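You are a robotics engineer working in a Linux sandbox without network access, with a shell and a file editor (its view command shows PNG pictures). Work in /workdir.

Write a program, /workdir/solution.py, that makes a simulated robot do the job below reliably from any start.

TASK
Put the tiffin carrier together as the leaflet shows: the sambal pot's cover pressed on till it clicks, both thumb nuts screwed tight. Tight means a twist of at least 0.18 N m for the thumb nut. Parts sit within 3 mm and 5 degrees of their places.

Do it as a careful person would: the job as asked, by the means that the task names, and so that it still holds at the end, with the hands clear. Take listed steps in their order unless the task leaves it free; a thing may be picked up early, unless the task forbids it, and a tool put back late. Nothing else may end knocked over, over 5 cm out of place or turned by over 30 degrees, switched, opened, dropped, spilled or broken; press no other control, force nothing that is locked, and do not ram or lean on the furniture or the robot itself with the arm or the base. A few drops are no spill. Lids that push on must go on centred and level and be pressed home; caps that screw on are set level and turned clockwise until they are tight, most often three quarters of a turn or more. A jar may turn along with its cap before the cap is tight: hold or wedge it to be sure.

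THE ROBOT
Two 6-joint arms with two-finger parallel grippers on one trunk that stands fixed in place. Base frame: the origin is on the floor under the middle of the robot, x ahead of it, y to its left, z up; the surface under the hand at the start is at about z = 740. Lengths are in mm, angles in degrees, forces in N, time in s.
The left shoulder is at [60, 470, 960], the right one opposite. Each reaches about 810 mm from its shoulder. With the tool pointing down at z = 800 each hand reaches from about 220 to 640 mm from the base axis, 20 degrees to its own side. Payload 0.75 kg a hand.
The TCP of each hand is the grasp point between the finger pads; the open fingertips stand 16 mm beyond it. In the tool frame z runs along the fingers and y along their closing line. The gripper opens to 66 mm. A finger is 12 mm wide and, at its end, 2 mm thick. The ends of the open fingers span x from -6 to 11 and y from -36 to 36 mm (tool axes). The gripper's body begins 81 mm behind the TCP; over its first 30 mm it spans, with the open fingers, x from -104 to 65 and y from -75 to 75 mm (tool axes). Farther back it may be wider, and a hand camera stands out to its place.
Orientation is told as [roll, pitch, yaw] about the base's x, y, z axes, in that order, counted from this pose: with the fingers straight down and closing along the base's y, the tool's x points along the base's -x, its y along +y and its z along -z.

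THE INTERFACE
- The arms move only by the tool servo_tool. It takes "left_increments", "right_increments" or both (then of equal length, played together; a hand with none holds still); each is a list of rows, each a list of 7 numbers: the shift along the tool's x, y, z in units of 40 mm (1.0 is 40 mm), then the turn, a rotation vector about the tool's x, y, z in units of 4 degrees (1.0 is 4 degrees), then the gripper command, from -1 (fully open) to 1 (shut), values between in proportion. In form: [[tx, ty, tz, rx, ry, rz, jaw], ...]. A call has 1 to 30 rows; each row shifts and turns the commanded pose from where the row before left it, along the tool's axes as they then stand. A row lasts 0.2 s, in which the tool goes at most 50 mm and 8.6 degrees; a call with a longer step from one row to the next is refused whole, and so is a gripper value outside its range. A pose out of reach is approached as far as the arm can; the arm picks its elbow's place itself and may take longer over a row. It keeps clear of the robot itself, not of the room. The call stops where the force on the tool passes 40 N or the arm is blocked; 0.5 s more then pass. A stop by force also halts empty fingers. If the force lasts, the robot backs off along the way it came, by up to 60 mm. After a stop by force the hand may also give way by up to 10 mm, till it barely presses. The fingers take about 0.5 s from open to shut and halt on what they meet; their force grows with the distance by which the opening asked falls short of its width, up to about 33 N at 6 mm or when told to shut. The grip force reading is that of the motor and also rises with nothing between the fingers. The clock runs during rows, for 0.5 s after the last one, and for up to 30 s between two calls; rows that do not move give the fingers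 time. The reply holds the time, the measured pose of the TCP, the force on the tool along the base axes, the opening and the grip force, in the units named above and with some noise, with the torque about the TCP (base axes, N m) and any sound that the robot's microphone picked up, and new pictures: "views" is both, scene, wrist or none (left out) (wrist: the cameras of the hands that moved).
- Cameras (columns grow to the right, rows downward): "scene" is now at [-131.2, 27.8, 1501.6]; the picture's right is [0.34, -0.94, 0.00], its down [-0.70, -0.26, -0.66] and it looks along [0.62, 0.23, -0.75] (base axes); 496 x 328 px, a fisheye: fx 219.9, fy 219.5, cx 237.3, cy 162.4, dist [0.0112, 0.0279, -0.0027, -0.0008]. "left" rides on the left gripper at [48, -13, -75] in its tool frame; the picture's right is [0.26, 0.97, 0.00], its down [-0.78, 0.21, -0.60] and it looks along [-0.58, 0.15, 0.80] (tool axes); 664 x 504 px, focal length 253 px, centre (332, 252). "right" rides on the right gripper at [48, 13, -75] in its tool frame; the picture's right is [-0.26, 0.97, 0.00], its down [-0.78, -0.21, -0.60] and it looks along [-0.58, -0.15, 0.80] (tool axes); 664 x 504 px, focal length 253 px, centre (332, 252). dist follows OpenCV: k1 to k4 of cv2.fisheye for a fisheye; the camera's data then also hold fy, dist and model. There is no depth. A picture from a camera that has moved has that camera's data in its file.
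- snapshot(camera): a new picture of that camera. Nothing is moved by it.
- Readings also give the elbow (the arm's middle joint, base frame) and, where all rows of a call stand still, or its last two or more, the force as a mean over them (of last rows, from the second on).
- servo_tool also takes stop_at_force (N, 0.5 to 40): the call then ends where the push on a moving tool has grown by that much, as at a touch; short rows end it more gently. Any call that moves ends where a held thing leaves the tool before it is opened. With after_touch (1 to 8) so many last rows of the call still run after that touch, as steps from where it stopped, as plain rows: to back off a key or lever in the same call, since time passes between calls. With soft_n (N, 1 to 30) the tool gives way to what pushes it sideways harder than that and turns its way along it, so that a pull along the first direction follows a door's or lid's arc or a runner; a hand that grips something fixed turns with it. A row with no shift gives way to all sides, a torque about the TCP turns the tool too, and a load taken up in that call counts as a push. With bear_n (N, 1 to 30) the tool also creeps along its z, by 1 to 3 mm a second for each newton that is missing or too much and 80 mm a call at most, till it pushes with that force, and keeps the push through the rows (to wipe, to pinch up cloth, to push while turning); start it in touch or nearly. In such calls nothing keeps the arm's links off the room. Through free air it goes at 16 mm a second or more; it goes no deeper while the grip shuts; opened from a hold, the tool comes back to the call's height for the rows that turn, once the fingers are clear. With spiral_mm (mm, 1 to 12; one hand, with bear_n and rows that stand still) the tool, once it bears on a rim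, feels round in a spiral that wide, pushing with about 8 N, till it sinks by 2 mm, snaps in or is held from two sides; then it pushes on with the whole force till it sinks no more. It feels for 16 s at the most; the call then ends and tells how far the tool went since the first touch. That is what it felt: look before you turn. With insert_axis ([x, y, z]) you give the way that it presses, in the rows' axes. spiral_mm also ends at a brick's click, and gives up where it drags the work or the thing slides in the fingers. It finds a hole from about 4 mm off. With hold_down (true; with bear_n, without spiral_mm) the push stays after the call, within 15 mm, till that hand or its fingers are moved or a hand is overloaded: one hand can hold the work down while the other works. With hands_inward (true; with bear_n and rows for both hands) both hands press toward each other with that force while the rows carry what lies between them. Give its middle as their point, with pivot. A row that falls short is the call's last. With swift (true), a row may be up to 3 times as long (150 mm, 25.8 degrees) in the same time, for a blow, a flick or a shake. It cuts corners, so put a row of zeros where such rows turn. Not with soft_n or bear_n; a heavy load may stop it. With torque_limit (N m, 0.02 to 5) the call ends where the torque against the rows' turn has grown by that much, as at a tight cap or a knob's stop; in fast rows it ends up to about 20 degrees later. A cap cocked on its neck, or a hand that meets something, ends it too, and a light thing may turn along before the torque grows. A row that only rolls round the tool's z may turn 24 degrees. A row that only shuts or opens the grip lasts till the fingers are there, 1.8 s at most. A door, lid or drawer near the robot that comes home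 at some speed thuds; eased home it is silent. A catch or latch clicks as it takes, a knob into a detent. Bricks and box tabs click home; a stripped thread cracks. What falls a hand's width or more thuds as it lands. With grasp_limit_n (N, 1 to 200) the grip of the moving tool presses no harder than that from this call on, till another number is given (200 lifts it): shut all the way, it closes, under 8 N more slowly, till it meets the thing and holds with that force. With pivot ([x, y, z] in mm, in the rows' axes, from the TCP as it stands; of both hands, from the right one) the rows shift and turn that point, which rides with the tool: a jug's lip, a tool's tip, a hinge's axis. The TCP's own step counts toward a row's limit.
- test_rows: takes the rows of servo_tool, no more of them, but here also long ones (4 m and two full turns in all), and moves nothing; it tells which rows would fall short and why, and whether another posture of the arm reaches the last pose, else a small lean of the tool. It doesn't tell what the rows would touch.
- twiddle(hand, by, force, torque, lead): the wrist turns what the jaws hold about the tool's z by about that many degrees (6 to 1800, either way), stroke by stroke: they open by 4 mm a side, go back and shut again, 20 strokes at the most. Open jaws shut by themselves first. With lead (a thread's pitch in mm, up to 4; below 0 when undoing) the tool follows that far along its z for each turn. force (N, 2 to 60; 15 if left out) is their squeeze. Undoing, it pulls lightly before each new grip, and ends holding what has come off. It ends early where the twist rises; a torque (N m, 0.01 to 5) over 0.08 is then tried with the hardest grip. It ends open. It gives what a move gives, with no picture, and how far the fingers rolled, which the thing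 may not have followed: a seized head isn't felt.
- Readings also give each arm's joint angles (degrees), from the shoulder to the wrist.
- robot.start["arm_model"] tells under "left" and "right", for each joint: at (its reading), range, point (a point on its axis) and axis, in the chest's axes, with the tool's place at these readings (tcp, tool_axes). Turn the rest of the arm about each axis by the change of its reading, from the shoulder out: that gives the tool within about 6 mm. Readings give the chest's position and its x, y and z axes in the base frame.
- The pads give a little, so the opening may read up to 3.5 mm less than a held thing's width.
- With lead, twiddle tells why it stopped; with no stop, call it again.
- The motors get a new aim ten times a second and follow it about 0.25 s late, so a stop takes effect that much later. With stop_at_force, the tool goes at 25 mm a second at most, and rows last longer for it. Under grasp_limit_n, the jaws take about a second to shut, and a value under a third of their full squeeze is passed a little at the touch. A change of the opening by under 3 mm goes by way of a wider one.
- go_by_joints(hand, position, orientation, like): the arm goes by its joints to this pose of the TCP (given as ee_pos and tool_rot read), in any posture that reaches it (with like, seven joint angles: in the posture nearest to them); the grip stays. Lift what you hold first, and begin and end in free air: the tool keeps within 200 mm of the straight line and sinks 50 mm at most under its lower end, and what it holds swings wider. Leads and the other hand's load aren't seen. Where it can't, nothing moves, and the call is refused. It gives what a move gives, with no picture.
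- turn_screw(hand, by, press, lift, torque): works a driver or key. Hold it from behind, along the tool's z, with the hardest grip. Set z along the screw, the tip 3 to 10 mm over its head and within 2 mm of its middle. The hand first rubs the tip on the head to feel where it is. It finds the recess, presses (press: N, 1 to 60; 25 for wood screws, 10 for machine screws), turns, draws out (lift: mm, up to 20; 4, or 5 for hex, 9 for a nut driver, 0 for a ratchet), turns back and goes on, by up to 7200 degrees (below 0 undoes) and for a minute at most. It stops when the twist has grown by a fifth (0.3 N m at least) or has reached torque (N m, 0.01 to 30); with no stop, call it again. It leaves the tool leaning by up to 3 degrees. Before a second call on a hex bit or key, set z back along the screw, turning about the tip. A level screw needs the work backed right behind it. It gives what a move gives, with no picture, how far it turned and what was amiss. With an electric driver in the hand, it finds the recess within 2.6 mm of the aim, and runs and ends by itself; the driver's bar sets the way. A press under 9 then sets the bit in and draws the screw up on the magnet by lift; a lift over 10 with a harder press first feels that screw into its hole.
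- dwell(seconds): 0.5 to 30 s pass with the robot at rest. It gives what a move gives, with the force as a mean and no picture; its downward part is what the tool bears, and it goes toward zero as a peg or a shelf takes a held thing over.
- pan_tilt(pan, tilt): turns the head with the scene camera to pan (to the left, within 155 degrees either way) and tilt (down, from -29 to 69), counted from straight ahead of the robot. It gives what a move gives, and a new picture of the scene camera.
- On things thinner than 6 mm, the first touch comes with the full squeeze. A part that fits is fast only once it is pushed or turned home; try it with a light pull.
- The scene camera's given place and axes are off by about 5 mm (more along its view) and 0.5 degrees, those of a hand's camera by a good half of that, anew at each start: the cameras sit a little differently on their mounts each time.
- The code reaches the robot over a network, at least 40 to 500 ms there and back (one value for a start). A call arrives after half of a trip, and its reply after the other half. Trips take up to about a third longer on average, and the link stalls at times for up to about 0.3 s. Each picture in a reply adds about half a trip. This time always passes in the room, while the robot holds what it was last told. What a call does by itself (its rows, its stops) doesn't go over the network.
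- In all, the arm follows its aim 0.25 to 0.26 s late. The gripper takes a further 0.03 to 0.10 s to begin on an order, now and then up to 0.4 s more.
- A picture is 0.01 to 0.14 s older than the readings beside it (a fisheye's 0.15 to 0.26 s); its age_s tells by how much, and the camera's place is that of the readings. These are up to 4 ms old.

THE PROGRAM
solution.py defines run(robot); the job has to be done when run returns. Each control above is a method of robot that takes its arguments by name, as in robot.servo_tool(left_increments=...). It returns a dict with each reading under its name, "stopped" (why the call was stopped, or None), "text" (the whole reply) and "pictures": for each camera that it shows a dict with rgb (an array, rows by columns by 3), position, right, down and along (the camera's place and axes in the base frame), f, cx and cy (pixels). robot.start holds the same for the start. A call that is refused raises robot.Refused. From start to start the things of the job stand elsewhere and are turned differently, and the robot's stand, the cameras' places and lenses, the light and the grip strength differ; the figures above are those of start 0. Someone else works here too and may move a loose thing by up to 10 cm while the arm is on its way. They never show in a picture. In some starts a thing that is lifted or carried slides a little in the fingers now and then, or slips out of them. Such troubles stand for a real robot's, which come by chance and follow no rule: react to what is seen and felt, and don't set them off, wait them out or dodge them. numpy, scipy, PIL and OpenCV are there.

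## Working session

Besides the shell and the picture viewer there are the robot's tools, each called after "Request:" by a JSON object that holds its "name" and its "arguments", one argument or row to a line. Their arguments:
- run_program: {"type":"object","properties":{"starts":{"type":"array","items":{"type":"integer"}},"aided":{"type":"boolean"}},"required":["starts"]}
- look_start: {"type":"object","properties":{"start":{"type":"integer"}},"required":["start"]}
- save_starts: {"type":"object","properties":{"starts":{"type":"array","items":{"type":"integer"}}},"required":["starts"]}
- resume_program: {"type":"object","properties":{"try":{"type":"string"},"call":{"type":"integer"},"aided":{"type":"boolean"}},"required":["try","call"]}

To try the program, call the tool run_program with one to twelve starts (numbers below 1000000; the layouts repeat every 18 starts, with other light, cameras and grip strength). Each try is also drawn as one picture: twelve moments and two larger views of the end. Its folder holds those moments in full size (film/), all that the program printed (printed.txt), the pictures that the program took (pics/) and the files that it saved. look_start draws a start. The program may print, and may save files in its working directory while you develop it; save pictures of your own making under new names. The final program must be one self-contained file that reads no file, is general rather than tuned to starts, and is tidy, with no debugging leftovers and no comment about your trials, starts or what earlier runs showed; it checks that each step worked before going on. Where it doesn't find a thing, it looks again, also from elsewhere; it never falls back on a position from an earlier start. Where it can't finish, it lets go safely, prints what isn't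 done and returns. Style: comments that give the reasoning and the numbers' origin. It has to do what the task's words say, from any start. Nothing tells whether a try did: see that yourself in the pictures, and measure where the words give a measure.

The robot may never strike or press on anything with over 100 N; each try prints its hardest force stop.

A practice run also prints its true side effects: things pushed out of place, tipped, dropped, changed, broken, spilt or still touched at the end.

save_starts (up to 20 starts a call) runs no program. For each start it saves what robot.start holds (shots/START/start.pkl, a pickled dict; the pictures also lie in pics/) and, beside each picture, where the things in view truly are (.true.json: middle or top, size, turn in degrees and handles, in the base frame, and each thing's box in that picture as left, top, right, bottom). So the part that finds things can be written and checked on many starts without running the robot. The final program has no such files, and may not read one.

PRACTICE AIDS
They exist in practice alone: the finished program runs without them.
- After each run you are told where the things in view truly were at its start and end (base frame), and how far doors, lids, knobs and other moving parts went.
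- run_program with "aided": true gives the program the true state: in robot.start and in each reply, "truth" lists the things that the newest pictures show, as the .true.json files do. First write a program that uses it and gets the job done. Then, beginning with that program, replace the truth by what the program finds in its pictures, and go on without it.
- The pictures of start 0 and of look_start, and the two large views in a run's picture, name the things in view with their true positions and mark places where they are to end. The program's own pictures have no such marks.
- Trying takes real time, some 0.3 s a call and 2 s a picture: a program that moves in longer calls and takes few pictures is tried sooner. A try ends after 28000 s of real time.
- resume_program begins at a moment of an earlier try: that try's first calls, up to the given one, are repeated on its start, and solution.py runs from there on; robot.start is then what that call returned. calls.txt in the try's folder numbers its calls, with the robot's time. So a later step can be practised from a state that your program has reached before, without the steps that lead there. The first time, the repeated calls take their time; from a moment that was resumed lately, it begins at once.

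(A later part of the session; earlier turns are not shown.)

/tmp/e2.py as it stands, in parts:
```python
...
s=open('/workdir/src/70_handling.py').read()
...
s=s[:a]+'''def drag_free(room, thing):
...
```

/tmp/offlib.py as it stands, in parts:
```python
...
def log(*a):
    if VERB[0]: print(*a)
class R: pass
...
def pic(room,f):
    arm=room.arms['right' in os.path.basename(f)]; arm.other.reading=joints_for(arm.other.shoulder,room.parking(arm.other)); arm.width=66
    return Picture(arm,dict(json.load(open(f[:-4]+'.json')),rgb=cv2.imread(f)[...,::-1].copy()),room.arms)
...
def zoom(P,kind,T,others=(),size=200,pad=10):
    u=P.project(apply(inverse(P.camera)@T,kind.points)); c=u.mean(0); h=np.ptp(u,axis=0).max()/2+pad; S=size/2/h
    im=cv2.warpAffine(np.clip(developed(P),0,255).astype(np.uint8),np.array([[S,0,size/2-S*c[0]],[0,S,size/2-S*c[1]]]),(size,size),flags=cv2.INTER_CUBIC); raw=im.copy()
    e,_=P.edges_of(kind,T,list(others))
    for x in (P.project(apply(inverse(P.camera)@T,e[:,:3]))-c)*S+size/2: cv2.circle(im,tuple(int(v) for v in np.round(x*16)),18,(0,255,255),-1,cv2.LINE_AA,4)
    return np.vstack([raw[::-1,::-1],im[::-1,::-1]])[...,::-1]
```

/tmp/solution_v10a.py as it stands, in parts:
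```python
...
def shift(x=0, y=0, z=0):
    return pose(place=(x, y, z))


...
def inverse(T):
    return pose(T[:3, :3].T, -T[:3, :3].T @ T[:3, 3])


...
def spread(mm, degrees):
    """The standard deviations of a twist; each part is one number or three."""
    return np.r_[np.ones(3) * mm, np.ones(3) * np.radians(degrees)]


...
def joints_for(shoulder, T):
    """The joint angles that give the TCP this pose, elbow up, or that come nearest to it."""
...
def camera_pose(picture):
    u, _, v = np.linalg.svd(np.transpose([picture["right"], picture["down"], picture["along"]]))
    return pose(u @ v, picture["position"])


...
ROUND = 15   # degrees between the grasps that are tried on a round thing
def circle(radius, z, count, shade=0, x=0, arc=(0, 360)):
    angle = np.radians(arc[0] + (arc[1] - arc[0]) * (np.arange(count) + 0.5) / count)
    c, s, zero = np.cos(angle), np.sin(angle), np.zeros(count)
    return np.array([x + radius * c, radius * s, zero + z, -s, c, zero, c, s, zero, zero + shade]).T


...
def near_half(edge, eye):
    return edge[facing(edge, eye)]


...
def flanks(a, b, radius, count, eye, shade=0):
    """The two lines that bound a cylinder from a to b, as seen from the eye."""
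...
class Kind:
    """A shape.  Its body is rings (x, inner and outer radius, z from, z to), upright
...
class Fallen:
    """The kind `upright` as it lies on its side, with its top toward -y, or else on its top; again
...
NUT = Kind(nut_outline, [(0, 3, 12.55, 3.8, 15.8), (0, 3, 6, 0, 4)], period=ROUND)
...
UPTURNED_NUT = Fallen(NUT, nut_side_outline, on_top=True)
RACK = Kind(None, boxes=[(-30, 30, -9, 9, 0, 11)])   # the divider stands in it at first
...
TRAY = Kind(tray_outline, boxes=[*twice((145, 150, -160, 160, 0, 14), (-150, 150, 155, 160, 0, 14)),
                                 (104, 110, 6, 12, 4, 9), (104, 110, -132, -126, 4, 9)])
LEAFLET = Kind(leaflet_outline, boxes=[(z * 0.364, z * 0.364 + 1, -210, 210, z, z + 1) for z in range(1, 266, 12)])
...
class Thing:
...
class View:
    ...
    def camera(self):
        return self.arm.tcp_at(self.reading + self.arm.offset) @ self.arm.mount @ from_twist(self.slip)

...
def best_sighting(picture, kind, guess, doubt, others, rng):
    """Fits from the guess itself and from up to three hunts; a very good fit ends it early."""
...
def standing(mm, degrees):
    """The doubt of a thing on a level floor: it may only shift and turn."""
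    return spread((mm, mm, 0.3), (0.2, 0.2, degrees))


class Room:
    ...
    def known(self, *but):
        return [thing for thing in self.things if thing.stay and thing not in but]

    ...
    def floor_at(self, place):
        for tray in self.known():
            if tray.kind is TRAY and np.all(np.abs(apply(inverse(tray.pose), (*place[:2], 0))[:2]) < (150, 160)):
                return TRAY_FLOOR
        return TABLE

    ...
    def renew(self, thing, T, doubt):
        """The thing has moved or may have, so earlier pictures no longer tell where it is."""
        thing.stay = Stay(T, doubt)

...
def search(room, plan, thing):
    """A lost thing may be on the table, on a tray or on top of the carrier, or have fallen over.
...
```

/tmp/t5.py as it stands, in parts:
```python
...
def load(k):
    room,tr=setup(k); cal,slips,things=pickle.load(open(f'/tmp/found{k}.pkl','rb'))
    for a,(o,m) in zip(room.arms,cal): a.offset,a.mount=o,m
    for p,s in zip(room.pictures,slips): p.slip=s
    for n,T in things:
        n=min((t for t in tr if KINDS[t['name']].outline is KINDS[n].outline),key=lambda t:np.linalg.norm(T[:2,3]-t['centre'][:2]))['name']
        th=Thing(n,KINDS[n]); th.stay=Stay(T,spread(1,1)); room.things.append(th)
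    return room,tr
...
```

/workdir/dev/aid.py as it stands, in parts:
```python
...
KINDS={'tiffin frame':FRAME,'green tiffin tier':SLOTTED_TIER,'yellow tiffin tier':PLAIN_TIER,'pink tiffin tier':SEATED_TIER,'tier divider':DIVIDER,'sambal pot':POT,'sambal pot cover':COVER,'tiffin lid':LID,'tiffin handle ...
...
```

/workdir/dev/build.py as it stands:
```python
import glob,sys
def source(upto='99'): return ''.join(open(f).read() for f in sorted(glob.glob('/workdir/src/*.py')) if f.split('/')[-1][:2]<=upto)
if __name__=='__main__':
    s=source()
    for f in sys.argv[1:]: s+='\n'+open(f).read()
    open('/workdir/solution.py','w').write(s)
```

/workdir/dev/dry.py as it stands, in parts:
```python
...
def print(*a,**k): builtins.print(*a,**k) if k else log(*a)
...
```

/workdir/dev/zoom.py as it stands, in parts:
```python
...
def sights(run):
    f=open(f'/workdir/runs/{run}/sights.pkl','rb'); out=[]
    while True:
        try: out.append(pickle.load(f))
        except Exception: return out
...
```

```bash
cd /workdir && for s in 36 37 38 39 41 42 43 44 45 46 47; do echo "== $s"; grep -E "^(LAID|DROPPED|INSPECT|turn up|RESULT|   true|aside|TEXT.*(stopp|leant|thud)|<run_path>)" runs/028_start$s/log.txt | sed "s/np.float64//g; s/'thumb nut', //g; s/the commanded pose.*//" | cut -c1-210 | uniq -c | head -14; done
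```

```text
== 36
      1 LAID False [313.26 164.16 766.93] 0.29702633817450685 [([328.0, 175.0, 819.0], 121.0, 0), ([313.0, 170.0, 779.0], 1.0, 90), ([313.0, 170.0, 753.0], 1.0, 90), ([313.0, -237.0, 748.0], -114.0, 0)]
      1 LAID True [307.26 164.45 735.24] -120.18711655830205 [([316.0, 168.0, 827.0], 2.0, 90), ([298.0, 167.0, 787.0], -56.0, 150), ([272.0, 129.0, 748.0], -9.0, 0), ([313.0, -237.0, 748.0], -114.0, 0)]
      1 TEXT 164 ['heard: thud, thud, thud']
      1 TEXT 165 ['heard: thud']
      1 DROPPED thumb nut 154 24 at [ 308.92 -239.27  740.  ] [([316.0, 168.0, 827.0], 2.0, 90), ([298.0, 167.0, 787.0], -56.0, 150), ([315.0, -236.0, 768.0], -115.0, 0), ([314.0, -236.0, 818.0], -115.0, 0), ([316.0, -
      1 <run_path>.Trouble: made on purpose
      1 INSPECT [272.5 125. ] ((0.9288254640240518), 'up', 'true [272.0, 129.0, 748.0] yaw -9.0 tilt 0 | est [271.6 124.2 748.8] yaw -18.2 tilt 0.9')
      1 INSPECT [ 720.  -102.5] None
      1 INSPECT [ 720. -100.] None
      1 <run_path>.Trouble: the thumb nut is not found
      1 INSPECT [722.5 -97.5] None
      1 INSPECT [ 720. -100.] None
      1 INSPECT [ 722.5 -102.5] None
      1 <run_path>.Trouble: the thumb nut is not found
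== 37
      1 aside thumb nut [535. 480. 740.] left
      1 <run_path>.Trouble: the left arm was stopped: it fell short
      8 <run_path>.Trouble: the left arm cannot bring the thumb nut to its place
      1 TEXT 150 ['heard: thud']
      1 DROPPED sambal pot cover 130 2 at [ 308.15 -112.02  740.  ] [('sambal pot cover', [303.0, -115.0, 746.0], 138.0, 0)]
      1 TEXT 167 ['stops so far: 1, the hardest at 40 N', 'stopped in row 1 (left hand): the force on the tool passed its limit at 40 N (the readings are from after the stop); 
== 38
      1 <run_path>.Trouble: the right arm was stopped: it fell short
      8 <run_path>.Trouble: the right arm cannot bring the thumb nut to its place
      1 TEXT 128 ['heard: thud']
      1 DROPPED sambal pot cover 129 1 at [ 608.04 -339.84  744.  ] [('sambal pot cover', [609.0, -338.0, 750.0], -127.0, 0)]
      1 TEXT 157 ['heard: thud']
      1 DROPPED sambal pot 143 0 at [343.3  218.77 744.  ] [('sambal pot', [341.0, 219.0, 759.0], 177.0, 0)]
== 39
      1 LAID False [430.93 221.32 758.45] -2.6589924116144172 [([354.0, 8.0, 765.0], 28.0, 1), ([354.0, 8.0, 813.0], 28.0, 1), ([337.0, 293.0, 1062.0], 19.0, 69), ([429.0, 229.0, 757.0], -2.0, 90), ([588.0, -151.0, 748
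      1 TEXT 134 ['heard: thud']
      1 DROPPED thumb nut 105 17 at [ 583.9  -156.14  740.  ] [([354.0, 8.0, 765.0], 28.0, 1), ([354.0, 8.0, 813.0], 28.0, 1), ([337.0, 293.0, 1062.0], 19.0, 69), ([587.0, -151.0, 765.0], -133.0, 1), ([587.0, -151.0, 8
      1 <run_path>.Trouble: made on purpose
      1 INSPECT [427.5 222.5] ((0.6525867488751668), 'side', 'true [429.0, 229.0, 757.0] yaw -2.0 tilt 90 | est [428.5 222.6 757.1] yaw -2.8 tilt 0.1')
      1 INSPECT [ 560. -190.] ((0.6660430368947833), 'up', 'true [569.0, -183.0, 748.0] yaw 115.0 tilt 180 | est [ 563.7 -190.1  743.6] yaw 0.8 tilt 4.2')
      1 turn up left 17.999999999999986 true [429.0, 231.0, 826.0] yaw -2.0 tilt 90 | est [429.5 224.  826.3] yaw -2.7 tilt 4.4
      1 INSPECT [397.5 182.5] ((0.8879873825285716), 'up', 'true [399.0, 190.0, 752.0] yaw -163.0 tilt 0 | est [398.8 183.6 751.7] yaw 1.6 tilt 1.0')
      1 INSPECT [ 560. -190.] ((0.7318191731868521), 'up', 'true [569.0, -183.0, 748.0] yaw 115.0 tilt 180 | est [ 563.9 -188.8  743.3] yaw -11.4 tilt 1.6')
      1 RESULT 
      1    true [399.0, 190.0, 752.0] yaw -163.0 tilt 0 | est [398.8 183.7 751.8] yaw 6.3 tilt 0.2 
      1    true [569.0, -183.0, 748.0] yaw 115.0 tilt 180 | est [ 563.9 -188.8  743.3] yaw -26.5 tilt 2.2
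      1 TEXT 333 ['heard: thud']
      1 DROPPED sambal pot cover 107 9 at [336.13 -83.27 740.  ] [('sambal pot cover', [346.0, -80.0, 746.0], -94.0, 0)]
== 41
      1 LAID False [ 451.28 -146.81  770.57] 45.20711953553046 [([469.0, -37.0, 770.0], 123.0, 1), ([468.0, -38.0, 816.0], 123.0, 2), ([466.0, -39.0, 839.0], 123.0, 2), ([451.0, -150.0, 784.0], 27.0, 89), ([347.0, 127.
      1 LAID True [ 520.81 -375.88  739.04] -119.72855408431616 [([469.0, -37.0, 770.0], 123.0, 1), ([468.0, -38.0, 816.0], 123.0, 2), ([466.0, -39.0, 839.0], 123.0, 2), ([451.0, -150.0, 757.0], 45.0, 90), ([452.0, -14
      1 TEXT 168 ['heard: thud']
      1 DROPPED thumb nut 112 12 at [352.18 121.22 740.  ] [([469.0, -37.0, 770.0], 123.0, 1), ([468.0, -38.0, 816.0], 123.0, 2), ([466.0, -39.0, 839.0], 123.0, 2), ([451.0, -150.0, 757.0], 45.0, 90), ([452.0, -149.0, 
      1 <run_path>.Trouble: made on purpose
      1 INSPECT [ 517.5 -372.5] ((0.7838400996608527), 'up', 'true [518.0, -377.0, 748.0] yaw 61.0 tilt 180 | est [ 520.1 -374.1  743.1] yaw 11.0 tilt 0.3')
      1 INSPECT [267.5 100. ] ((0.747755027309), 'up', 'true [267.0, 97.0, 748.0] yaw 98.0 tilt 180 | est [265.3  99.3 745. ] yaw 8.5 tilt 0.2')
      1 RESULT 
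      1    true [518.0, -377.0, 748.0] yaw 61.0 tilt 180 | est [ 520.1 -374.1  743.2] yaw 11.4 tilt 0.1 
      1    true [267.0, 97.0, 748.0] yaw 98.0 tilt 180 | est [265.3  99.3 745.3] yaw 9.8 tilt 0.0
      1 TEXT 262 ['heard: thud']
      1 DROPPED sambal pot cover 134 9 at [517.96 -90.23 744.  ] [('sambal pot cover', [517.0, -94.0, 750.0], -176.0, 0)]
      1 TEXT 287 ['heard: thud']
      1 DROPPED sambal pot 187 10 at [379.02 273.35 744.  ] [('sambal pot', [361.0, 252.0, 766.0], 12.0, 90)]
== 42
      1 TEXT 100 ['stops so far: 1, the hardest at 40 N', 'stopped in row 4 (left hand): the force on the tool passed its limit at 40 N (the readings are from after the stop); 
      1 <run_path>.Trouble: the left arm was stopped: stopped in row 4 (left hand): the force on the tool passed its limit at 40 N (the readings are from after the stop); 
      1 TEXT 109 ['stops so far: 2, the hardest at 40 N', 'stopped in row 4 (left hand): the force on the tool passed its limit at 40 N (the readings are from after the stop); 
      1 <run_path>.Trouble: the left arm was stopped: stopped in row 4 (left hand): the force on the tool passed its limit at 40 N (the readings are from after the stop); 
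      1 TEXT 118 ['stops so far: 3, the hardest at 40 N', 'stopped in row 5 (left hand): the force on the tool passed its limit at 40 N (the readings are from after the stop); 
      1 <run_path>.Trouble: the left arm was stopped: stopped in row 5 (left hand): the force on the tool passed its limit at 40 N (the readings are from after the stop); 
      1 TEXT 127 ['stops so far: 4, the hardest at 43 N', 'stopped in row 5 (left hand): the force on the tool passed its limit at 43 N (the readings are from after the stop); 
      1 <run_path>.Trouble: the left arm was stopped: stopped in row 5 (left hand): the force on the tool passed its limit at 43 N (the readings are from after the stop); 
      1 TEXT 136 ['stops so far: 5, the hardest at 43 N', 'stopped in row 4 (left hand): the force on the tool passed its limit at 41 N (the readings are from after the stop); 
      1 <run_path>.Trouble: the left arm was stopped: stopped in row 4 (left hand): the force on the tool passed its limit at 41 N (the readings are from after the stop); 
      1 TEXT 145 ['stops so far: 6, the hardest at 43 N', 'stopped in row 5 (left hand): the force on the tool passed its limit at 40 N (the readings are from after the stop); 
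      1 <run_path>.Trouble: the left arm was stopped: stopped in row 5 (left hand): the force on the tool passed its limit at 40 N (the readings are from after the stop); 
      1 TEXT 154 ['stops so far: 7, the hardest at 43 N', 'stopped in row 5 (left hand): the force on the tool passed its limit at 40 N (the readings are from after the stop); 
      1 <run_path>.Trouble: the left arm was stopped: stopped in row 5 (left hand): the force on the tool passed its limit at 40 N (the readings are from after the stop); 
== 43
      1 LAID False [296.88 300.2  740.52] 89.92882021556369 [([608.0, -99.0, 748.0], -27.0, 0), ([372.0, 314.0, 773.0], 175.0, 0), ([372.0, 314.0, 823.0], 175.0, 0), ([372.0, 315.0, 845.0], 175.0, 0), ([292.0, 299.0, 7
      1 TEXT 136 ['heard: thud']
      1 DROPPED thumb nut 102 11 at [ 611.74 -101.34  740.  ] [([372.0, 314.0, 773.0], 175.0, 0), ([372.0, 314.0, 823.0], 175.0, 0), ([372.0, 315.0, 845.0], 175.0, 0), ([608.0, -100.0, 765.0], -27.0, 0), ([608.0, -100.
      1 <run_path>.Trouble: made on purpose
      1 INSPECT [652.5 -62.5] ((0.6867148690849304), 'up', 'true [661.0, -57.0, 748.0] yaw -69.0 tilt 180 | est [663.2 -57.4 744.3] yaw 0.7 tilt 0.6')
      1 INSPECT [297.5 302.5] ((0.6404114952583156), 'side', 'true [292.0, 299.0, 753.0] yaw 84.0 tilt 90 | est [296.  300.9 753.2] yaw 83.3 tilt 0.4')
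      1 turn up left 5.9999999999999645 true [293.0, 300.0, 825.0] yaw 85.0 tilt 90 | est [297.5 302.4 825.1] yaw 84.4 tilt 2.1
      1 INSPECT [310. 430.] ((0.9445889655672125), 'up', 'true [306.0, 432.0, 748.0] yaw -104.0 tilt 0 | est [311.  434.  747.2] yaw -1.7 tilt 0.7')
      1 INSPECT [652.5 -57.5] ((0.7404722513287141), 'up', 'true [661.0, -57.0, 748.0] yaw -69.0 tilt 180 | est [663.2 -57.4 744.6] yaw -12.5 tilt 0.4')
      1 RESULT 
      1    true [306.0, 432.0, 748.0] yaw -104.0 tilt 0 | est [310.9 434.  747.6] yaw -2.9 tilt 0.2 
      1    true [661.0, -57.0, 748.0] yaw -69.0 tilt 180 | est [663.3 -57.4 744.8] yaw -16.9 tilt 0.1
      1 <run_path>.Trouble: the sambal pot cover is not to be seen where it should be
      1 DROPPED sambal pot 83 12 at [628.3  266.24 744.  ] [('sambal pot', [525.0, 249.0, 759.0], 167.0, 0)]
== 44
      1 LAID False [ 524.4  -344.6   763.81] -0.7208684249223257 [([547.0, -308.0, 772.0], 66.0, 1), ([546.0, -307.0, 843.0], 66.0, 1), ([520.0, 142.0, 752.0], -147.0, 0), ([505.0, -346.0, 757.0], -1.0, 90)]
      1 LAID True [ 480.5  -299.31  749.2 ] 105.16268075645037 [([547.0, -308.0, 772.0], 66.0, 1), ([546.0, -307.0, 843.0], 66.0, 1), ([505.0, -347.0, 776.0], 0.0, 90), ([503.0, -347.0, 824.0], 1.0, 90), ([520.0, 142.0
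      1 <run_path>.Trouble: made on purpose
      1 RESULT 
      1    true [474.0, -300.0, 752.0] yaw -62.0 tilt 180 | est [ 480.7 -297.9  749.6] yaw 100.6 tilt 0.1 
      1    true [520.0, 142.0, 752.0] yaw -147.0 tilt 0 | est [524.7 143.4 752.1] yaw -2.3 tilt 1.8
      1 TEXT 190 ['heard: thud']
      1 DROPPED sambal pot cover 153 8 at [ 695.51 -283.66  740.  ] [('sambal pot cover', [692.0, -284.0, 746.0], 81.0, 0)]
      1 TEXT 213 ['heard: thud']
      1 DROPPED sambal pot 115 5 at [434.58 166.65 744.  ] [('sambal pot', [430.0, 165.0, 759.0], -138.0, 0)]
== 45
      1 <run_path>.Trouble: the left arm was stopped: it fell short
      8 <run_path>.Trouble: the left arm cannot bring the thumb nut to its place
      1 TEXT 135 ['heard: thud']
      1 DROPPED sambal pot cover 151 4 at [ 482.64 -363.13  744.  ] [('sambal pot cover', [480.0, -367.0, 750.0], 2.0, 0)]
== 46
      1 LAID False [ 521.76 -496.23  742.18] 179.66074703061972 [([513.0, -460.0, 768.0], -26.0, 1), ([513.0, -460.0, 816.0], -25.0, 0), ([272.0, -6.0, 748.0], 147.0, 0), ([511.0, -495.0, 753.0], -176.0, 90)]
      1 TEXT 124 ['heard: thud, thud, thud']
      1 DROPPED thumb nut 151 23 at [278.9  -10.31 740.  ] [([513.0, -460.0, 768.0], -26.0, 1), ([513.0, -460.0, 816.0], -25.0, 0), ([273.0, -6.0, 768.0], 147.0, 1), ([272.0, -9.0, 814.0], 147.0, 0), ([276.0, -12.0, 89
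      1 <run_path>.Trouble: made on purpose
      1 INSPECT [ 517.5 -490. ] ((0.7635161868640314), 'side', 'true [511.0, -495.0, 753.0] yaw -176.0 tilt 90 | est [ 518.9 -492.7  755.6] yaw -175.7 tilt 1.5')
      1 INSPECT [680.  -37.5] None
      1 INSPECT [675. -40.] None
      1 turn up right 5.9999999999999645 true [510.0, -496.0, 824.0] yaw -176.0 tilt 90 | est [ 518.7 -493.1  825.8] yaw -176.5 tilt 3.0
      1 <run_path>.Trouble: the thumb nut is not found
      1 INSPECT [677.5 -37.5] None
      1 <run_path>.Trouble: the thumb nut is not found
      1 INSPECT [672.5 -35. ] None
      1 INSPECT [677.5 -37.5] None
      1 <run_path>.Trouble: the thumb nut is not found
== 47
      1 LAID False [478.5  178.51 745.73] -45.052952828832254 [([383.0, -98.0, 748.0], -177.0, 0), ([406.0, 142.0, 772.0], 88.0, 0), ([405.0, 142.0, 821.0], 88.0, 1), ([403.0, 143.0, 916.0], 88.0, 1), ([470.0, 181.0, 9
      1 LAID True [443.97 255.83 742.38] 59.99278959665896 [([406.0, 142.0, 772.0], 88.0, 0), ([405.0, 142.0, 821.0], 88.0, 1), ([403.0, 143.0, 916.0], 88.0, 1), ([470.0, 181.0, 922.0], -71.0, 71), ([459.0, 187.0, 777.
      1 DROPPED thumb nut 61 8 at [ 387.21 -100.86  740.  ] [([406.0, 142.0, 772.0], 88.0, 0), ([405.0, 142.0, 821.0], 88.0, 1), ([403.0, 143.0, 916.0], 88.0, 1), ([470.0, 181.0, 922.0], -71.0, 71), ([459.0, 187.0, 777
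      1 <run_path>.Trouble: made on purpose
      1 INSPECT [ 337.5 -102.5] ((0.6501204558788836), 'up', 'true [332.0, -104.0, 748.0] yaw 8.0 tilt 180 | est [ 338.  -103.5  744.5] yaw -11.8 tilt 0.4')
      1 RESULT 
      1    true [437.0, 254.0, 752.0] yaw -44.0 tilt 180 | est [444.  255.8 749.4] yaw 54.8 tilt 0.1 
      1    true [332.0, -104.0, 748.0] yaw 8.0 tilt 180 | est [ 338.  -103.5  744.6] yaw -14.2 tilt 0.1
      1 TEXT 245 ['heard: thud']
      1 DROPPED sambal pot cover 185 8 at [288.98 -16.95 740.  ] [('sambal pot cover', [284.0, -23.0, 746.0], 55.0, 180)]
      1 TEXT 271 ['heard: thud']
      1 DROPPED sambal pot 124 1 at [722.28 269.76 740.  ] [('sambal pot', [716.0, 267.0, 755.0], -119.0, 0)]
```

```bash
cd /workdir && sed -n 1,58p src/20_arm.py; ls runs/028_start40/pics | head -5; cat runs/028_start40/pics/000_left.json; head -c 900 runs/028_start40/calls.txt; echo; ls runs/026_start80
```

```text
# ----------------------------------------------------------------------------
# Moving an arm
# ----------------------------------------------------------------------------

OPEN = 66.0
# A moving joint trails its command by this many degrees (its friction over its
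# stiffness), and gravity pulls the shoulder and elbow down by the second set.
# Both were measured by driving each joint to and fro.
DEAD_BAND = np.array([0.23, 0.7, 0.38, 0.12, 0.1, 0.36])
SAG = np.array([0, -0.9, -0.55, 0, 0, 0])
STIFFNESS = np.radians([43, 265, 227, 10.4, 37, 10.4])   # N m for a degree, from the force readings against the lag


class Arm:
    """One arm.  All poses and joint angles are true ones: readings plus `offset`."""

    def __init__(self, robot, side):
        self.robot, self.side = robot, side
        self.sign = 1 if side == "left" else -1
        self.shoulder = np.array([60.0, 470.0 * self.sign, 960.0])
        self.offset = np.zeros(6)      # true minus read joint angles, found by Adjustment
        self.sag = SAG.copy()          # command minus reading in the middle of the dead band
        self.opening = OPEN            # as commanded
        self.held = self.grasp = self.grip = None   # the thing in the hand, how it is held, its pose in tool axes
        self.other, self.heard = None, []
        self.take_reading(robot.start)
        self.command = self.reading.copy()
        picture = robot.start["pictures"][side]
        self.focal, self.size = picture["f"], np.array(np.shape(picture["rgb"])[1::-1])
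        self.middle = np.array([picture["cx"], picture["cy"]]) - 0.5  # as a pixel's index
        self.told_mount = inverse(self.tcp_at(self.reading)) @ camera_pose(picture)
        self.mount = self.told_mount.copy()

    def take_reading(self, reply):
        turn = Rotation.from_euler("xyz", reply[self.side + "_tool_rot"], degrees=True).as_matrix()
        self.reading = joints_for(self.shoulder, pose(turn, reply[self.side + "_ee_pos"]) @ DOWN)
        self.width = reply[self.side + "_grip_width"]
        self.reply = reply

    @property
    def q(self):
        return self.reading + self.offset

    @property
    def tcp(self):
        return self.tcp_at(self.q)

    def tcp_at(self, q):
        return joint_frames(self.shoulder, q)[-1]

    def reach(self, T, spare=0):
        """The joint angles for this pose if they lie `spare` degrees within range."""
        q = joints_for(self.shoulder, T)
        if np.all(np.abs(q - self.offset - JOINT_RANGE.mean(1)) < np.ptp(JOINT_RANGE, axis=1) / 2 - spare):
            return q
        return None
000_left.json
000_left.png
000_right.json
000_right.png
000_scene.json
{"position": [232.1, 59.0, 1151.3], "right": [-0.2541, 0.9669, 0.023], "down": [0.7836, 0.1918, 0.5909], "along": [0.567, 0.1682, -0.8064], "f": 252.8, "cx": 332.0, "cy": 252.0, "age_s": 0.119}1 0.8 s go_by_joints
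2 1.5 s go_by_joints
3 2.7 s servo_tool
4 3.8 s servo_tool
5 5.0 s servo_tool
6 7.4 s servo_tool
7 8.5 s servo_tool
8 11.9 s servo_tool
9 13.1 s servo_tool
10 14.6 s servo_tool
11 14.7 s snapshot
12 16.3 s servo_tool
13 16.4 s snapshot
14 20.4 s servo_tool
15 20.4 s snapshot
16 22.5 s servo_tool
17 22.5 s snapshot
18 24.8 s servo_tool
19 24.8 s snapshot
20 27.5 s servo_tool
21 27.6 s snapshot
22 29.6 s servo_tool
23 29.7 s snapshot
24 33.0 s servo_tool
25 34.1 s servo_tool
26 35.7 s servo_tool
27 35.8 s snapshot
28 37.4 s servo_tool
29 37.5 s snapshot
30 41.6 s servo_tool
31 41.6 s snapshot
32 43.7 s servo_tool
33 43.7 s snapshot
34 46.0 s servo_tool
35 46.0 s snapshot
36 48.7 s servo_tool
37 48.8 s snapshot
38 50.8 s servo_tool
39 50.9 s snapshot
40 54.1 s servo_tool
41 88.2 s servo_tool
42 88.2 s snapshot
43 92.6 s servo_tool
44 92.6 s snapshot
45 99.4 s servo_tool
calls.txt
film
film.png
pics
printed.txt
solution.py
```

```bash
cd /workdir && for s in 37 38 45 42; do echo "== $s"; n=$(grep -n -m1 -E "fell short|passed its limit" runs/028_start$s/log.txt | cut -d: -f1); sed -n "$((n>40?n-40:1)),$((n+1))p" runs/028_start$s/log.txt | grep -v "^ *[~^]*$\|  File\|   look\|   view\|self\.\|_play" | tail -8 | cut -c1-330; done; grep -m1 -B2 "passed its limit" runs/028_start42/text.txt | sed 's/| right_ee.*chest axes//' | cut -c1-520; grep -n "JOINT_RANGE =" -B3 -A3 src/10_space.py; grep -m1 -B1 "out of reach" runs/028_start45/text.txt | sed 's/| right_ee.*chest axes//' | cut -c1-720
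```

```text
== 37
  measured blur 0.98 true [535.0, 483.0, 821.0] yaw 45.0 tilt 1 | est [536.4 479.2 821.7] yaw 59.1 tilt 1.1
  measured blur 1.74 true [439.0, 498.0, 795.0] yaw -43.0 tilt 73 | est [439.9 494.7 795.7] yaw 89.0 tilt 17.3
   lower [ -0.65  -0.4  -28.77   0.3    0.21  -0.19] [-14.6, -1.9, 4.2] 24.4
   lower [ -2.13  -0.28 -25.46   0.09   0.24  -0.26] [-15.0, -1.0, 16.2] 24.4
   lower [ -3.29  -0.59 -23.31   0.05   1.14  -0.07] [0.8, -0.8, 14.7] 24.4
TEXT 119 ['left hand out of reach, approached as far as the arm can: row 4 (row 4: joint 2 at its end (1 is at the shoulder); short by 4.0 mm and 0.0 degrees)']
TROUBLE fault Traceback (most recent call last):
<run_path>.Trouble: the left arm was stopped: it fell short
== 38
pick thumb nut right miss [-0.06  0.91  0.96 -0.14  0.03  0.01] [  31.   42.   -1.   20.   73. -151.]
   width 24.4 32.8
  measured blur 0.95 true [361.0, -209.0, 819.0] yaw 93.0 tilt 0 | est [ 359.6 -210.6  819. ] yaw 171.1 tilt 1.2
  measured blur 1.64 true [394.0, -210.0, 796.0] yaw -87.0 tilt 71 | est [ 393.8 -212.2  796. ] yaw 89.6 tilt 17.8
   lower [  2.98   0.23 -26.17   0.4    1.21   0.39] [-7.2, -2.3, 1.9] 24.4
TEXT 95 ['right hand out of reach, approached as far as the arm can: row 3 (row 3: joint 2 at its end (1 is at the shoulder); short by 5.0 mm and 1.0 degrees)']
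TROUBLE fault Traceback (most recent call last):
<run_path>.Trouble: the right arm was stopped: it fell short
== 45
pick thumb nut left miss [ 0.09 -0.08 -0.15  0.08  0.04 -0.15] [-36.  51. -17. -32.  37.  62.]
   width 25.0 25.1
  measured blur 1.04 true [504.0, 64.0, 809.0] yaw -11.0 tilt 1 | est [505.3  67.2 809.3] yaw -75.2 tilt 0.6
  measured blur 1.18 true [474.0, 242.0, 797.0] yaw -9.0 tilt 72 | est [474.7 244.9 797.7] yaw 0.6 tilt 18.1
   lower [  2.    -2.77 -30.     3.62   1.11   0.7 ] [2.8, -2.8, 0.3] 25.0
TEXT 100 ['left hand out of reach, approached as far as the arm can: row 4 (row 4: joint 2 at its end (1 is at the shoulder); short by 5.0 mm and 1.0 degrees)']
TROUBLE fault Traceback (most recent call last):
<run_path>.Trouble: the left arm was stopped: it fell short
== 42
pick thumb nut left miss [-0.93 -0.38 -0.14  0.2   0.1  -0.04] [-44.  45.  -6. -19.  75. 149.]
   width 24.5 30.2
  measured blur 0.97 true [310.0, 135.0, 821.0] yaw -168.0 tilt 0 | est [306.3 138.1 821.5] yaw 175.8 tilt 0.3
  measured blur 1.76 true [280.0, 478.0, 794.0] yaw 44.0 tilt 72 | est [276.4 480.1 793.1] yaw 90.2 tilt 17.9
   lower [  0.1    0.89 -25.01   0.1    0.23   0.28] [-6.2, 0.3, 2.9] 24.5
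   lower [ -0.4    0.98 -22.35  -0.07  -0.15   0.14] [-18.1, -2.1, 32.6] 24.5
TEXT 100 ['stops so far: 1, the hardest at 40 N', 'stopped in row 4 (left hand): the force on the tool passed its limit at 40 N (the readings are from after the stop); the commanded pose is now the measured one']
TROUBLE fault Traceback (most recent call last):
98 servo_tool t: 209.7 | left_ee_pos: [300.8, 472.5, 780.9] | left_tool_rot: [-4.9, 58.8, -1.8] | left_wrist_force: [-6.2, 0.3, 2.9] | left_ft_torque: [-0.03, -0.2, 0.11] | left_grip_width: 24.5 | left_finger_force: 30.4 | left_joint angles: [-2.0, 43.6, 0.0, 103.8, 1.6, 91.6, -2.0] | left_elbow: [309.9, 478.8, 1136.0] : [[1.0, 0.0, 0.0], [0.0, 1.0, 0.0], [0.0, 0.0, 1.0]] | head pan, tilt: [5.3, 65.8]
99 servo_tool t: 211.3 | left_ee_pos: [301.4, 472.4, 778.1] | left_tool_rot: [-4.6, 59.2, -1.4] | left_wrist_force: [-18.1, -2.1, 32.6] | left_ft_torque: [0.2, -3.4, -0.24] | left_grip_width: 24.5 | left_finger_force: 30.2 | left_joint angles: [-2.0, 44.3, 0.0, 103.3, 1.7, 91.8, -1.7] | left_elbow: [311.9, 478.9, 1133.0] : [[1.0, 0.0, 0.0008], [0.0, 1.0, 0.0005], [-0.0008, -0.0005, 1.0]] | head pan, tilt: [5.3, 65.8]
100 servo_tool t: 212.7 | left_ee_pos: [301.2, 472.2, 779.5] | left_tool_rot: [-4.7, 59.5, -1.6] | left_wrist_force: [-1.0, -0.6, 3.9] | left_ft_torque: [0.11, -0.86, -0.17] | left_grip_width: 24.5 | left_finger_force: 30.1 | left_joint angles: [-1.9, 44.2, 0.0, 103.2, 1.7, 92.2, -1.8] | left_elbow: [311.9, 478.9, 1133.0] : [[1.0, -0.0001, 0.0001], [0.0001, 1.0, 0.0001], [-0.0001, -0.0001, 1.0]] | head pan, tilt: [5.3, 65.8] | stops so far: 1, the hardest at 40 N | stopped in row 4 (left hand): the force on the too
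107-LINKS = [shift(), shift(*UPPER_ARM), shift(FOREARM), shift(), shift(), shift(HAND) @ about(1, 90)]
108-# The wrist stays bent one way, off its singular straight posture.  The elbow stays 14 degrees
109-# short of straight, so that corrections have room, and open enough to keep the hand off the shoulder.
110:JOINT_RANGE = np.array([[-130, 130], [-70, 68], [-65, 62], [-110, 110], [12, 120], [-170, 170]])
111-DOWN = about(1, 180)  # the tool at roll, pitch, yaw = 0
112-
113-
99 servo_tool t: 212.8 | left_ee_pos: [470.9, 225.8, 788.3] | left_tool_rot: [-12.3, 54.0, -101.6] | left_wrist_force: [2.8, -2.8, 0.3] | left_ft_torque: [-0.1, 0.05, -0.01] | left_grip_width: 25.0 | left_finger_force: 24.7 | left_joint angles: [44.0, 70.7, 0.0, 38.7, -36.7, 112.3, -52.3] | left_elbow: [278.1, 259.0, 1003.0] : [[1.0, 0.0, 0.0], [0.0, 1.0, 0.0], [0.0, 0.0, 1.0]] | head pan, tilt: [19.9, 47.7]
100 servo_tool t: 214.2 | left_ee_pos: [470.0, 227.0, 781.3] | left_tool_rot: [-11.2, 53.5, -100.8] | left_wrist_force: [-11.1, 11.6, 3.4] | left_ft_torque: [-0.18, -0.11, 0.01] | left_grip_width: 25.0 | left_finger_force: 25.0 | left_joint angles: [44.1, 70.3, 0.0, 40.7, -36.2, 110.3, -50.9] | left_elbow: [277.0, 260.0, 1004.9] | left hand out of reach, approached as far as the arm can: row 4 (row 4: joint 2 at its end (1 is at the shoulder); short by 5.0 mm and 1.0 degrees) : [[1.0, 0.0, 0.0], [0.0, 1.0, 0.0], [0.0, 0.0, 1.0]] | head pan, tilt: [19.9, 47.7]
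```

Request:
{"name": "save_starts", "arguments": {
  "starts": [36,37,38,39,40,41,42,43,44,45,46,47]
}}

```text
shots/36: start.pkl, pics/000_scene.true.json, pics/000_right.true.json, pics/000_left.true.json
shots/37: start.pkl, pics/000_scene.true.json, pics/000_right.true.json, pics/000_left.true.json
shots/38: start.pkl, pics/000_scene.true.json, pics/000_right.true.json, pics/000_left.true.json
shots/39: start.pkl, pics/000_scene.true.json, pics/000_right.true.json, pics/000_left.true.json
shots/40: start.pkl, pics/000_scene.true.json, pics/000_right.true.json, pics/000_left.true.json
shots/41: start.pkl, pics/000_scene.true.json, pics/000_right.true.json, pics/000_left.true.json
shots/42: start.pkl, pics/000_scene.true.json, pics/000_right.true.json, pics/000_left.true.json
shots/43: start.pkl, pics/000_scene.true.json, pics/000_right.true.json, pics/000_left.true.json
shots/44: start.pkl, pics/000_scene.true.json, pics/000_right.true.json, pics/000_left.true.json
shots/45: start.pkl, pics/000_scene.true.json, pics/000_right.true.json, pics/000_left.true.json
shots/46: start.pkl, pics/000_scene.true.json, pics/000_right.true.json, pics/000_left.true.json
shots/47: start.pkl, pics/000_scene.true.json, pics/000_right.true.json, pics/000_left.true.json
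```

```bash
cd /workdir && cat > /tmp/o4lib.py <<'EOF'
exec(open('/tmp/offlib.py').read())
def records(run):
    out=[]; f=open(f'/workdir/runs/{run}/sights.pkl','rb')
    while True:
        try: out.append(pickle.load(f))
        except EOFError: return out
def groups(st):
    """the close pictures of each INSPECT: room, pictures, place, true tilt"""
    run=f'028_start{st}'; r=R(); r.start=pickle.load(open(f'/workdir/shots/{st}/start.pkl','rb')); rec=records(run)
    F=sorted([(int(os.path.basename(f).split('_')[0]),f) for f in glob.glob(f'/workdir/runs/{run}/pics/*.png') if '/000_' not in f and 'scene' not in f])
    L=open(f'/workdir/runs/{run}/log.txt').read().split('\n'); room=Room(r,[]); rd=[]
    for n,f in F:
        arm=room.arms['right' in os.path.basename(f)]; rd.append(joints_for(arm.shoulder,camera_pose(json.load(open(f[:-4]+'.json')))@inverse(arm.told_mount)))
    for i,l in enumerate(L):
        if l.startswith('INSPECT') and 'None' not in l:
            ns=[]; j=i-1
            while L[j].startswith('   look'): ns.append(int(L[j].split()[1])); j-=1
            rs={x['n']:x for x in rec if x['n'] in ns and x['name']=='thumb nut'}; x=rs[max(rs)]
            room=Room(r,[]); room.front=200
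            for a,(o,m) in zip(room.arms,x['cal']): a.offset,a.mount=o,m
            for nm,T in x['others']:
                k={'tray':TRAY,'leaflet':LEAFLET,'rack':RACK}.get(nm) or KINDS[nm]; t=Thing(nm,k); room.things.append(t); room.renew(t,T,standing(1,1))
            P=[pic(room,F[int(np.abs(np.array(rd)-y['reading']).sum(1).argmin())][1]) for y in rs.values()]
            place=np.array([float(v) for v in l.split('[')[1].split(']')[0].split()]); tl=int(re.search(r'tilt (\d+) \|',l).group(1))
            yield room,P,place,tl,x['T']
EOF
cat > /tmp/o4.py <<'EOF'
exec(open('/tmp/o4lib.py').read())
rows=[]; doubt=np.diag(spread((2.5,2.5,3),(1.5,1.5,3))**2)
for st in (41,43,47):
    for room,P,place,tl,T in list(groups(st))[:1]:
        T=shift(*T[:2,3],room.floor_at(place)); ss=[best_sighting(v,UPTURNED_NUT,T,doubt,room.known(),room.rng) for v in P]; su=[best_sighting(v,NUT,T,doubt,room.known(),room.rng) for v in P]
        print(st,tl,[round(s.merit,2) for s in ss],[round(s.merit,2) for s in su],[int(np.linalg.norm(v.camera[:3,3]-T[:3,3])) for v in P])
        rows.append(np.hstack([zoom(v,UPTURNED_NUT,s.pose,size=200,pad=6) for v,s in zip(P,ss)]+[np.zeros((400,200,3),np.uint8)]*(4-len(P))))
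cv2.imwrite('/tmp/off/z.png',np.vstack([np.hstack(rows[:2]),np.hstack([rows[2],0*rows[2]])]))
EOF
python3 /tmp/o4.py
```

```text
41 180 [np.float64(0.6), np.float64(0.62), np.float64(0.57), np.float64(0.68)] [np.float64(0.71), np.float64(0.75), np.float64(0.63), np.float64(0.76)] [182, 206, 225, 261]
43 180 [np.float64(0.62), np.float64(0.6), np.float64(0.64), np.float64(0.61)] [np.float64(0.72), np.float64(0.59), np.float64(0.68), np.float64(0.55)] [175, 198, 267, 281]
47 180 [np.float64(0.41), np.float64(0.57), np.float64(0.34), np.float64(0.17)] [np.float64(0.52), np.float64(0.66), np.float64(0.64), np.float64(0.19)] [136, 197, 251, 269]
```

View /tmp/off/z.png

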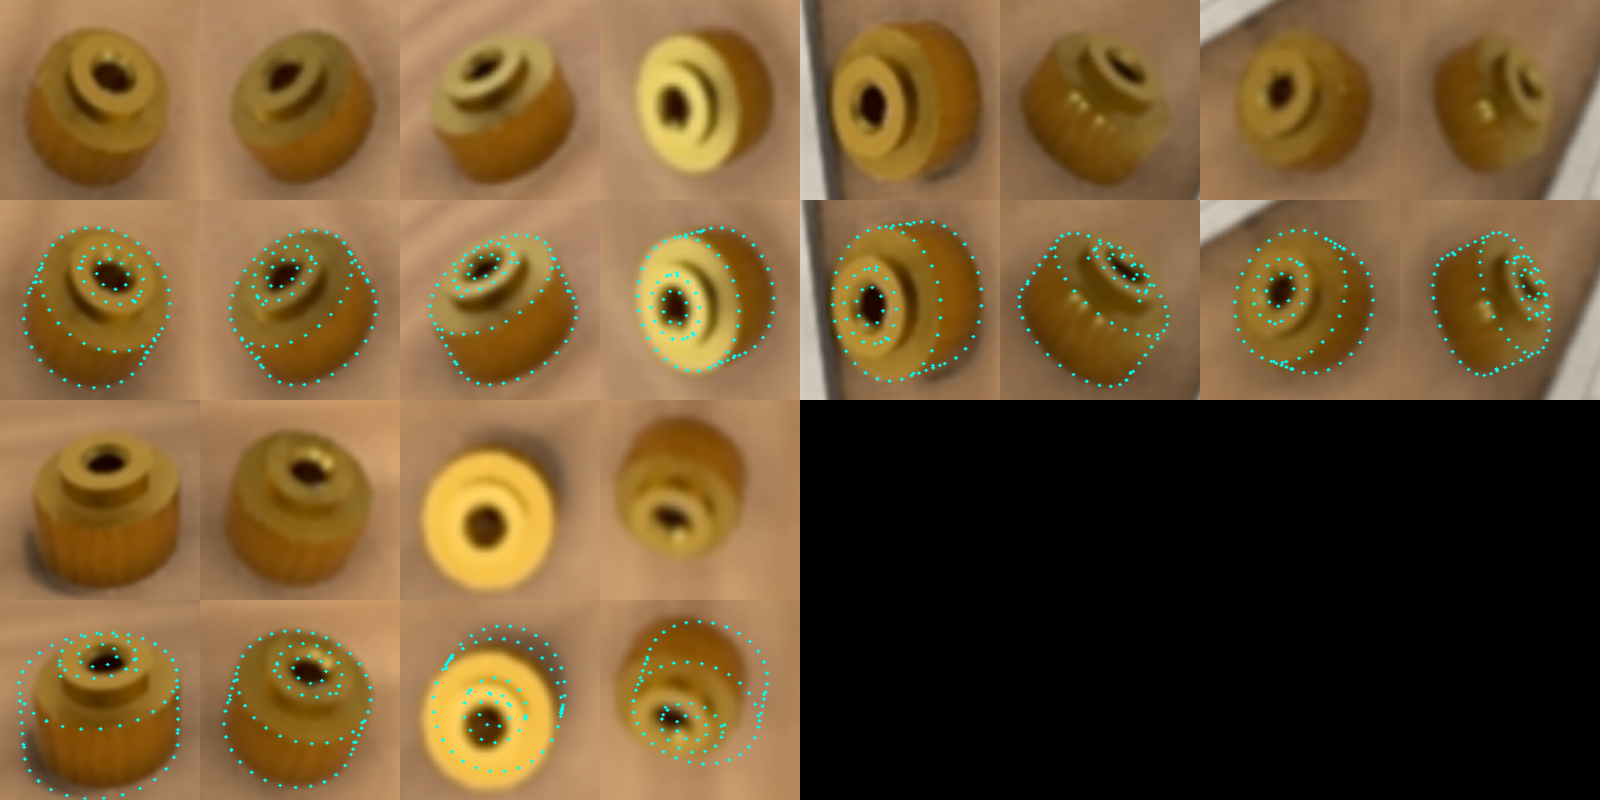

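```bash
cd /workdir && cat > /tmp/o5.py <<'EOF'
exec(open('/tmp/o4lib.py').read())
doubt=np.diag(spread((2.5,2.5,3),(1.5,1.5,3))**2); G=[g for st in (39,41,43,47,36,46) for g in groups(st)]
print([g[3] for g in G])
for r,base,h in [(6,0,3.8),(6.5,1,3.8),(7,0,3.8),(7,1,3.8),(7.5,1,3.8),(8,1,3.8)][int(sys.argv[1])::2]:
    def outline(eye):
        return [circle(12.55,15.8,28),circle(12.55,h,28),flanks((0,0,5),(0,0,15),12.55,5,eye),circle(r,0,20),*[near_half(circle(r,h,20),eye)]*base,circle(3.07,15.8,10,1),circle(3.07,0,10,1)]
    N=Kind(nut_outline,[(0,3,12.55,3.8,15.8),(0,3,r,0,4)],period=ROUND); K=Fallen(N,outline,True); S=Fallen(N,outline); out=[]
    for room,P,place,tl,T in G:
        T0=shift(*T[:2,3],room.floor_at(place))
        m=lambda k,T:np.mean(sorted([best_sighting(v,k,T,doubt,room.known(),room.rng).merit for v in P])[-3:])
        out.append('%d:%.2f/%.2f'%(tl,m(S,T) if tl==90 else m(K,T0),m(N,T0)))
    print(r,base,*out,flush=True)
EOF
(python3 /tmp/o5.py 0 > /tmp/a.txt 2>&1 & python3 /tmp/o5.py 1 > /tmp/b.txt 2>&1; wait); cat /tmp/a.txt /tmp/b.txt
```

```text
[90, 180, 0, 180, 180, 180, 180, 90, 0, 180, 180, 0, 90]
6 0 90:0.68/0.42 180:0.56/0.62 0:0.61/0.83 180:0.57/0.69 180:0.63/0.75 180:0.63/0.73 180:0.63/0.66 90:0.66/0.44 0:0.59/0.90 180:0.64/0.68 180:0.45/0.61 0:0.57/0.87 90:0.76/0.43
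7 0 90:0.70/0.40 180:0.69/0.62 0:0.62/0.84 180:0.74/0.71 180:0.73/0.75 180:0.70/0.73 180:0.71/0.67 90:0.68/0.44 0:0.60/0.90 180:0.73/0.69 180:0.59/0.64 0:0.57/0.87 90:0.80/0.41
7.5 1 90:0.69/0.42 180:0.75/0.62 0:0.58/0.82 180:0.73/0.70 180:0.79/0.74 180:0.72/0.72 180:0.75/0.68 90:0.73/0.44 0:0.54/0.90 180:0.77/0.68 180:0.55/0.64 0:0.51/0.89 90:0.81/0.41
[90, 180, 0, 180, 180, 180, 180, 90, 0, 180, 180, 0, 90]
6.5 1 90:0.67/0.41 180:0.60/0.62 0:0.54/0.83 180:0.62/0.69 180:0.64/0.74 180:0.64/0.73 180:0.62/0.66 90:0.66/0.44 0:0.54/0.90 180:0.68/0.68 180:0.48/0.61 0:0.52/0.87 90:0.78/0.40
7 1 90:0.68/0.39 180:0.69/0.62 0:0.57/0.84 180:0.68/0.71 180:0.74/0.74 180:0.68/0.73 180:0.68/0.67 90:0.67/0.46 0:0.53/0.90 180:0.72/0.68 180:0.57/0.64 0:0.52/0.87 90:0.81/0.43
8 1 90:0.67/0.41 180:0.74/0.62 0:0.55/0.82 180:0.76/0.70 180:0.81/0.75 180:0.75/0.72 180:0.75/0.68 90:0.74/0.45 0:0.54/0.90 180:0.77/0.69 180:0.68/0.60 0:0.52/0.89 90:0.82/0.41
```

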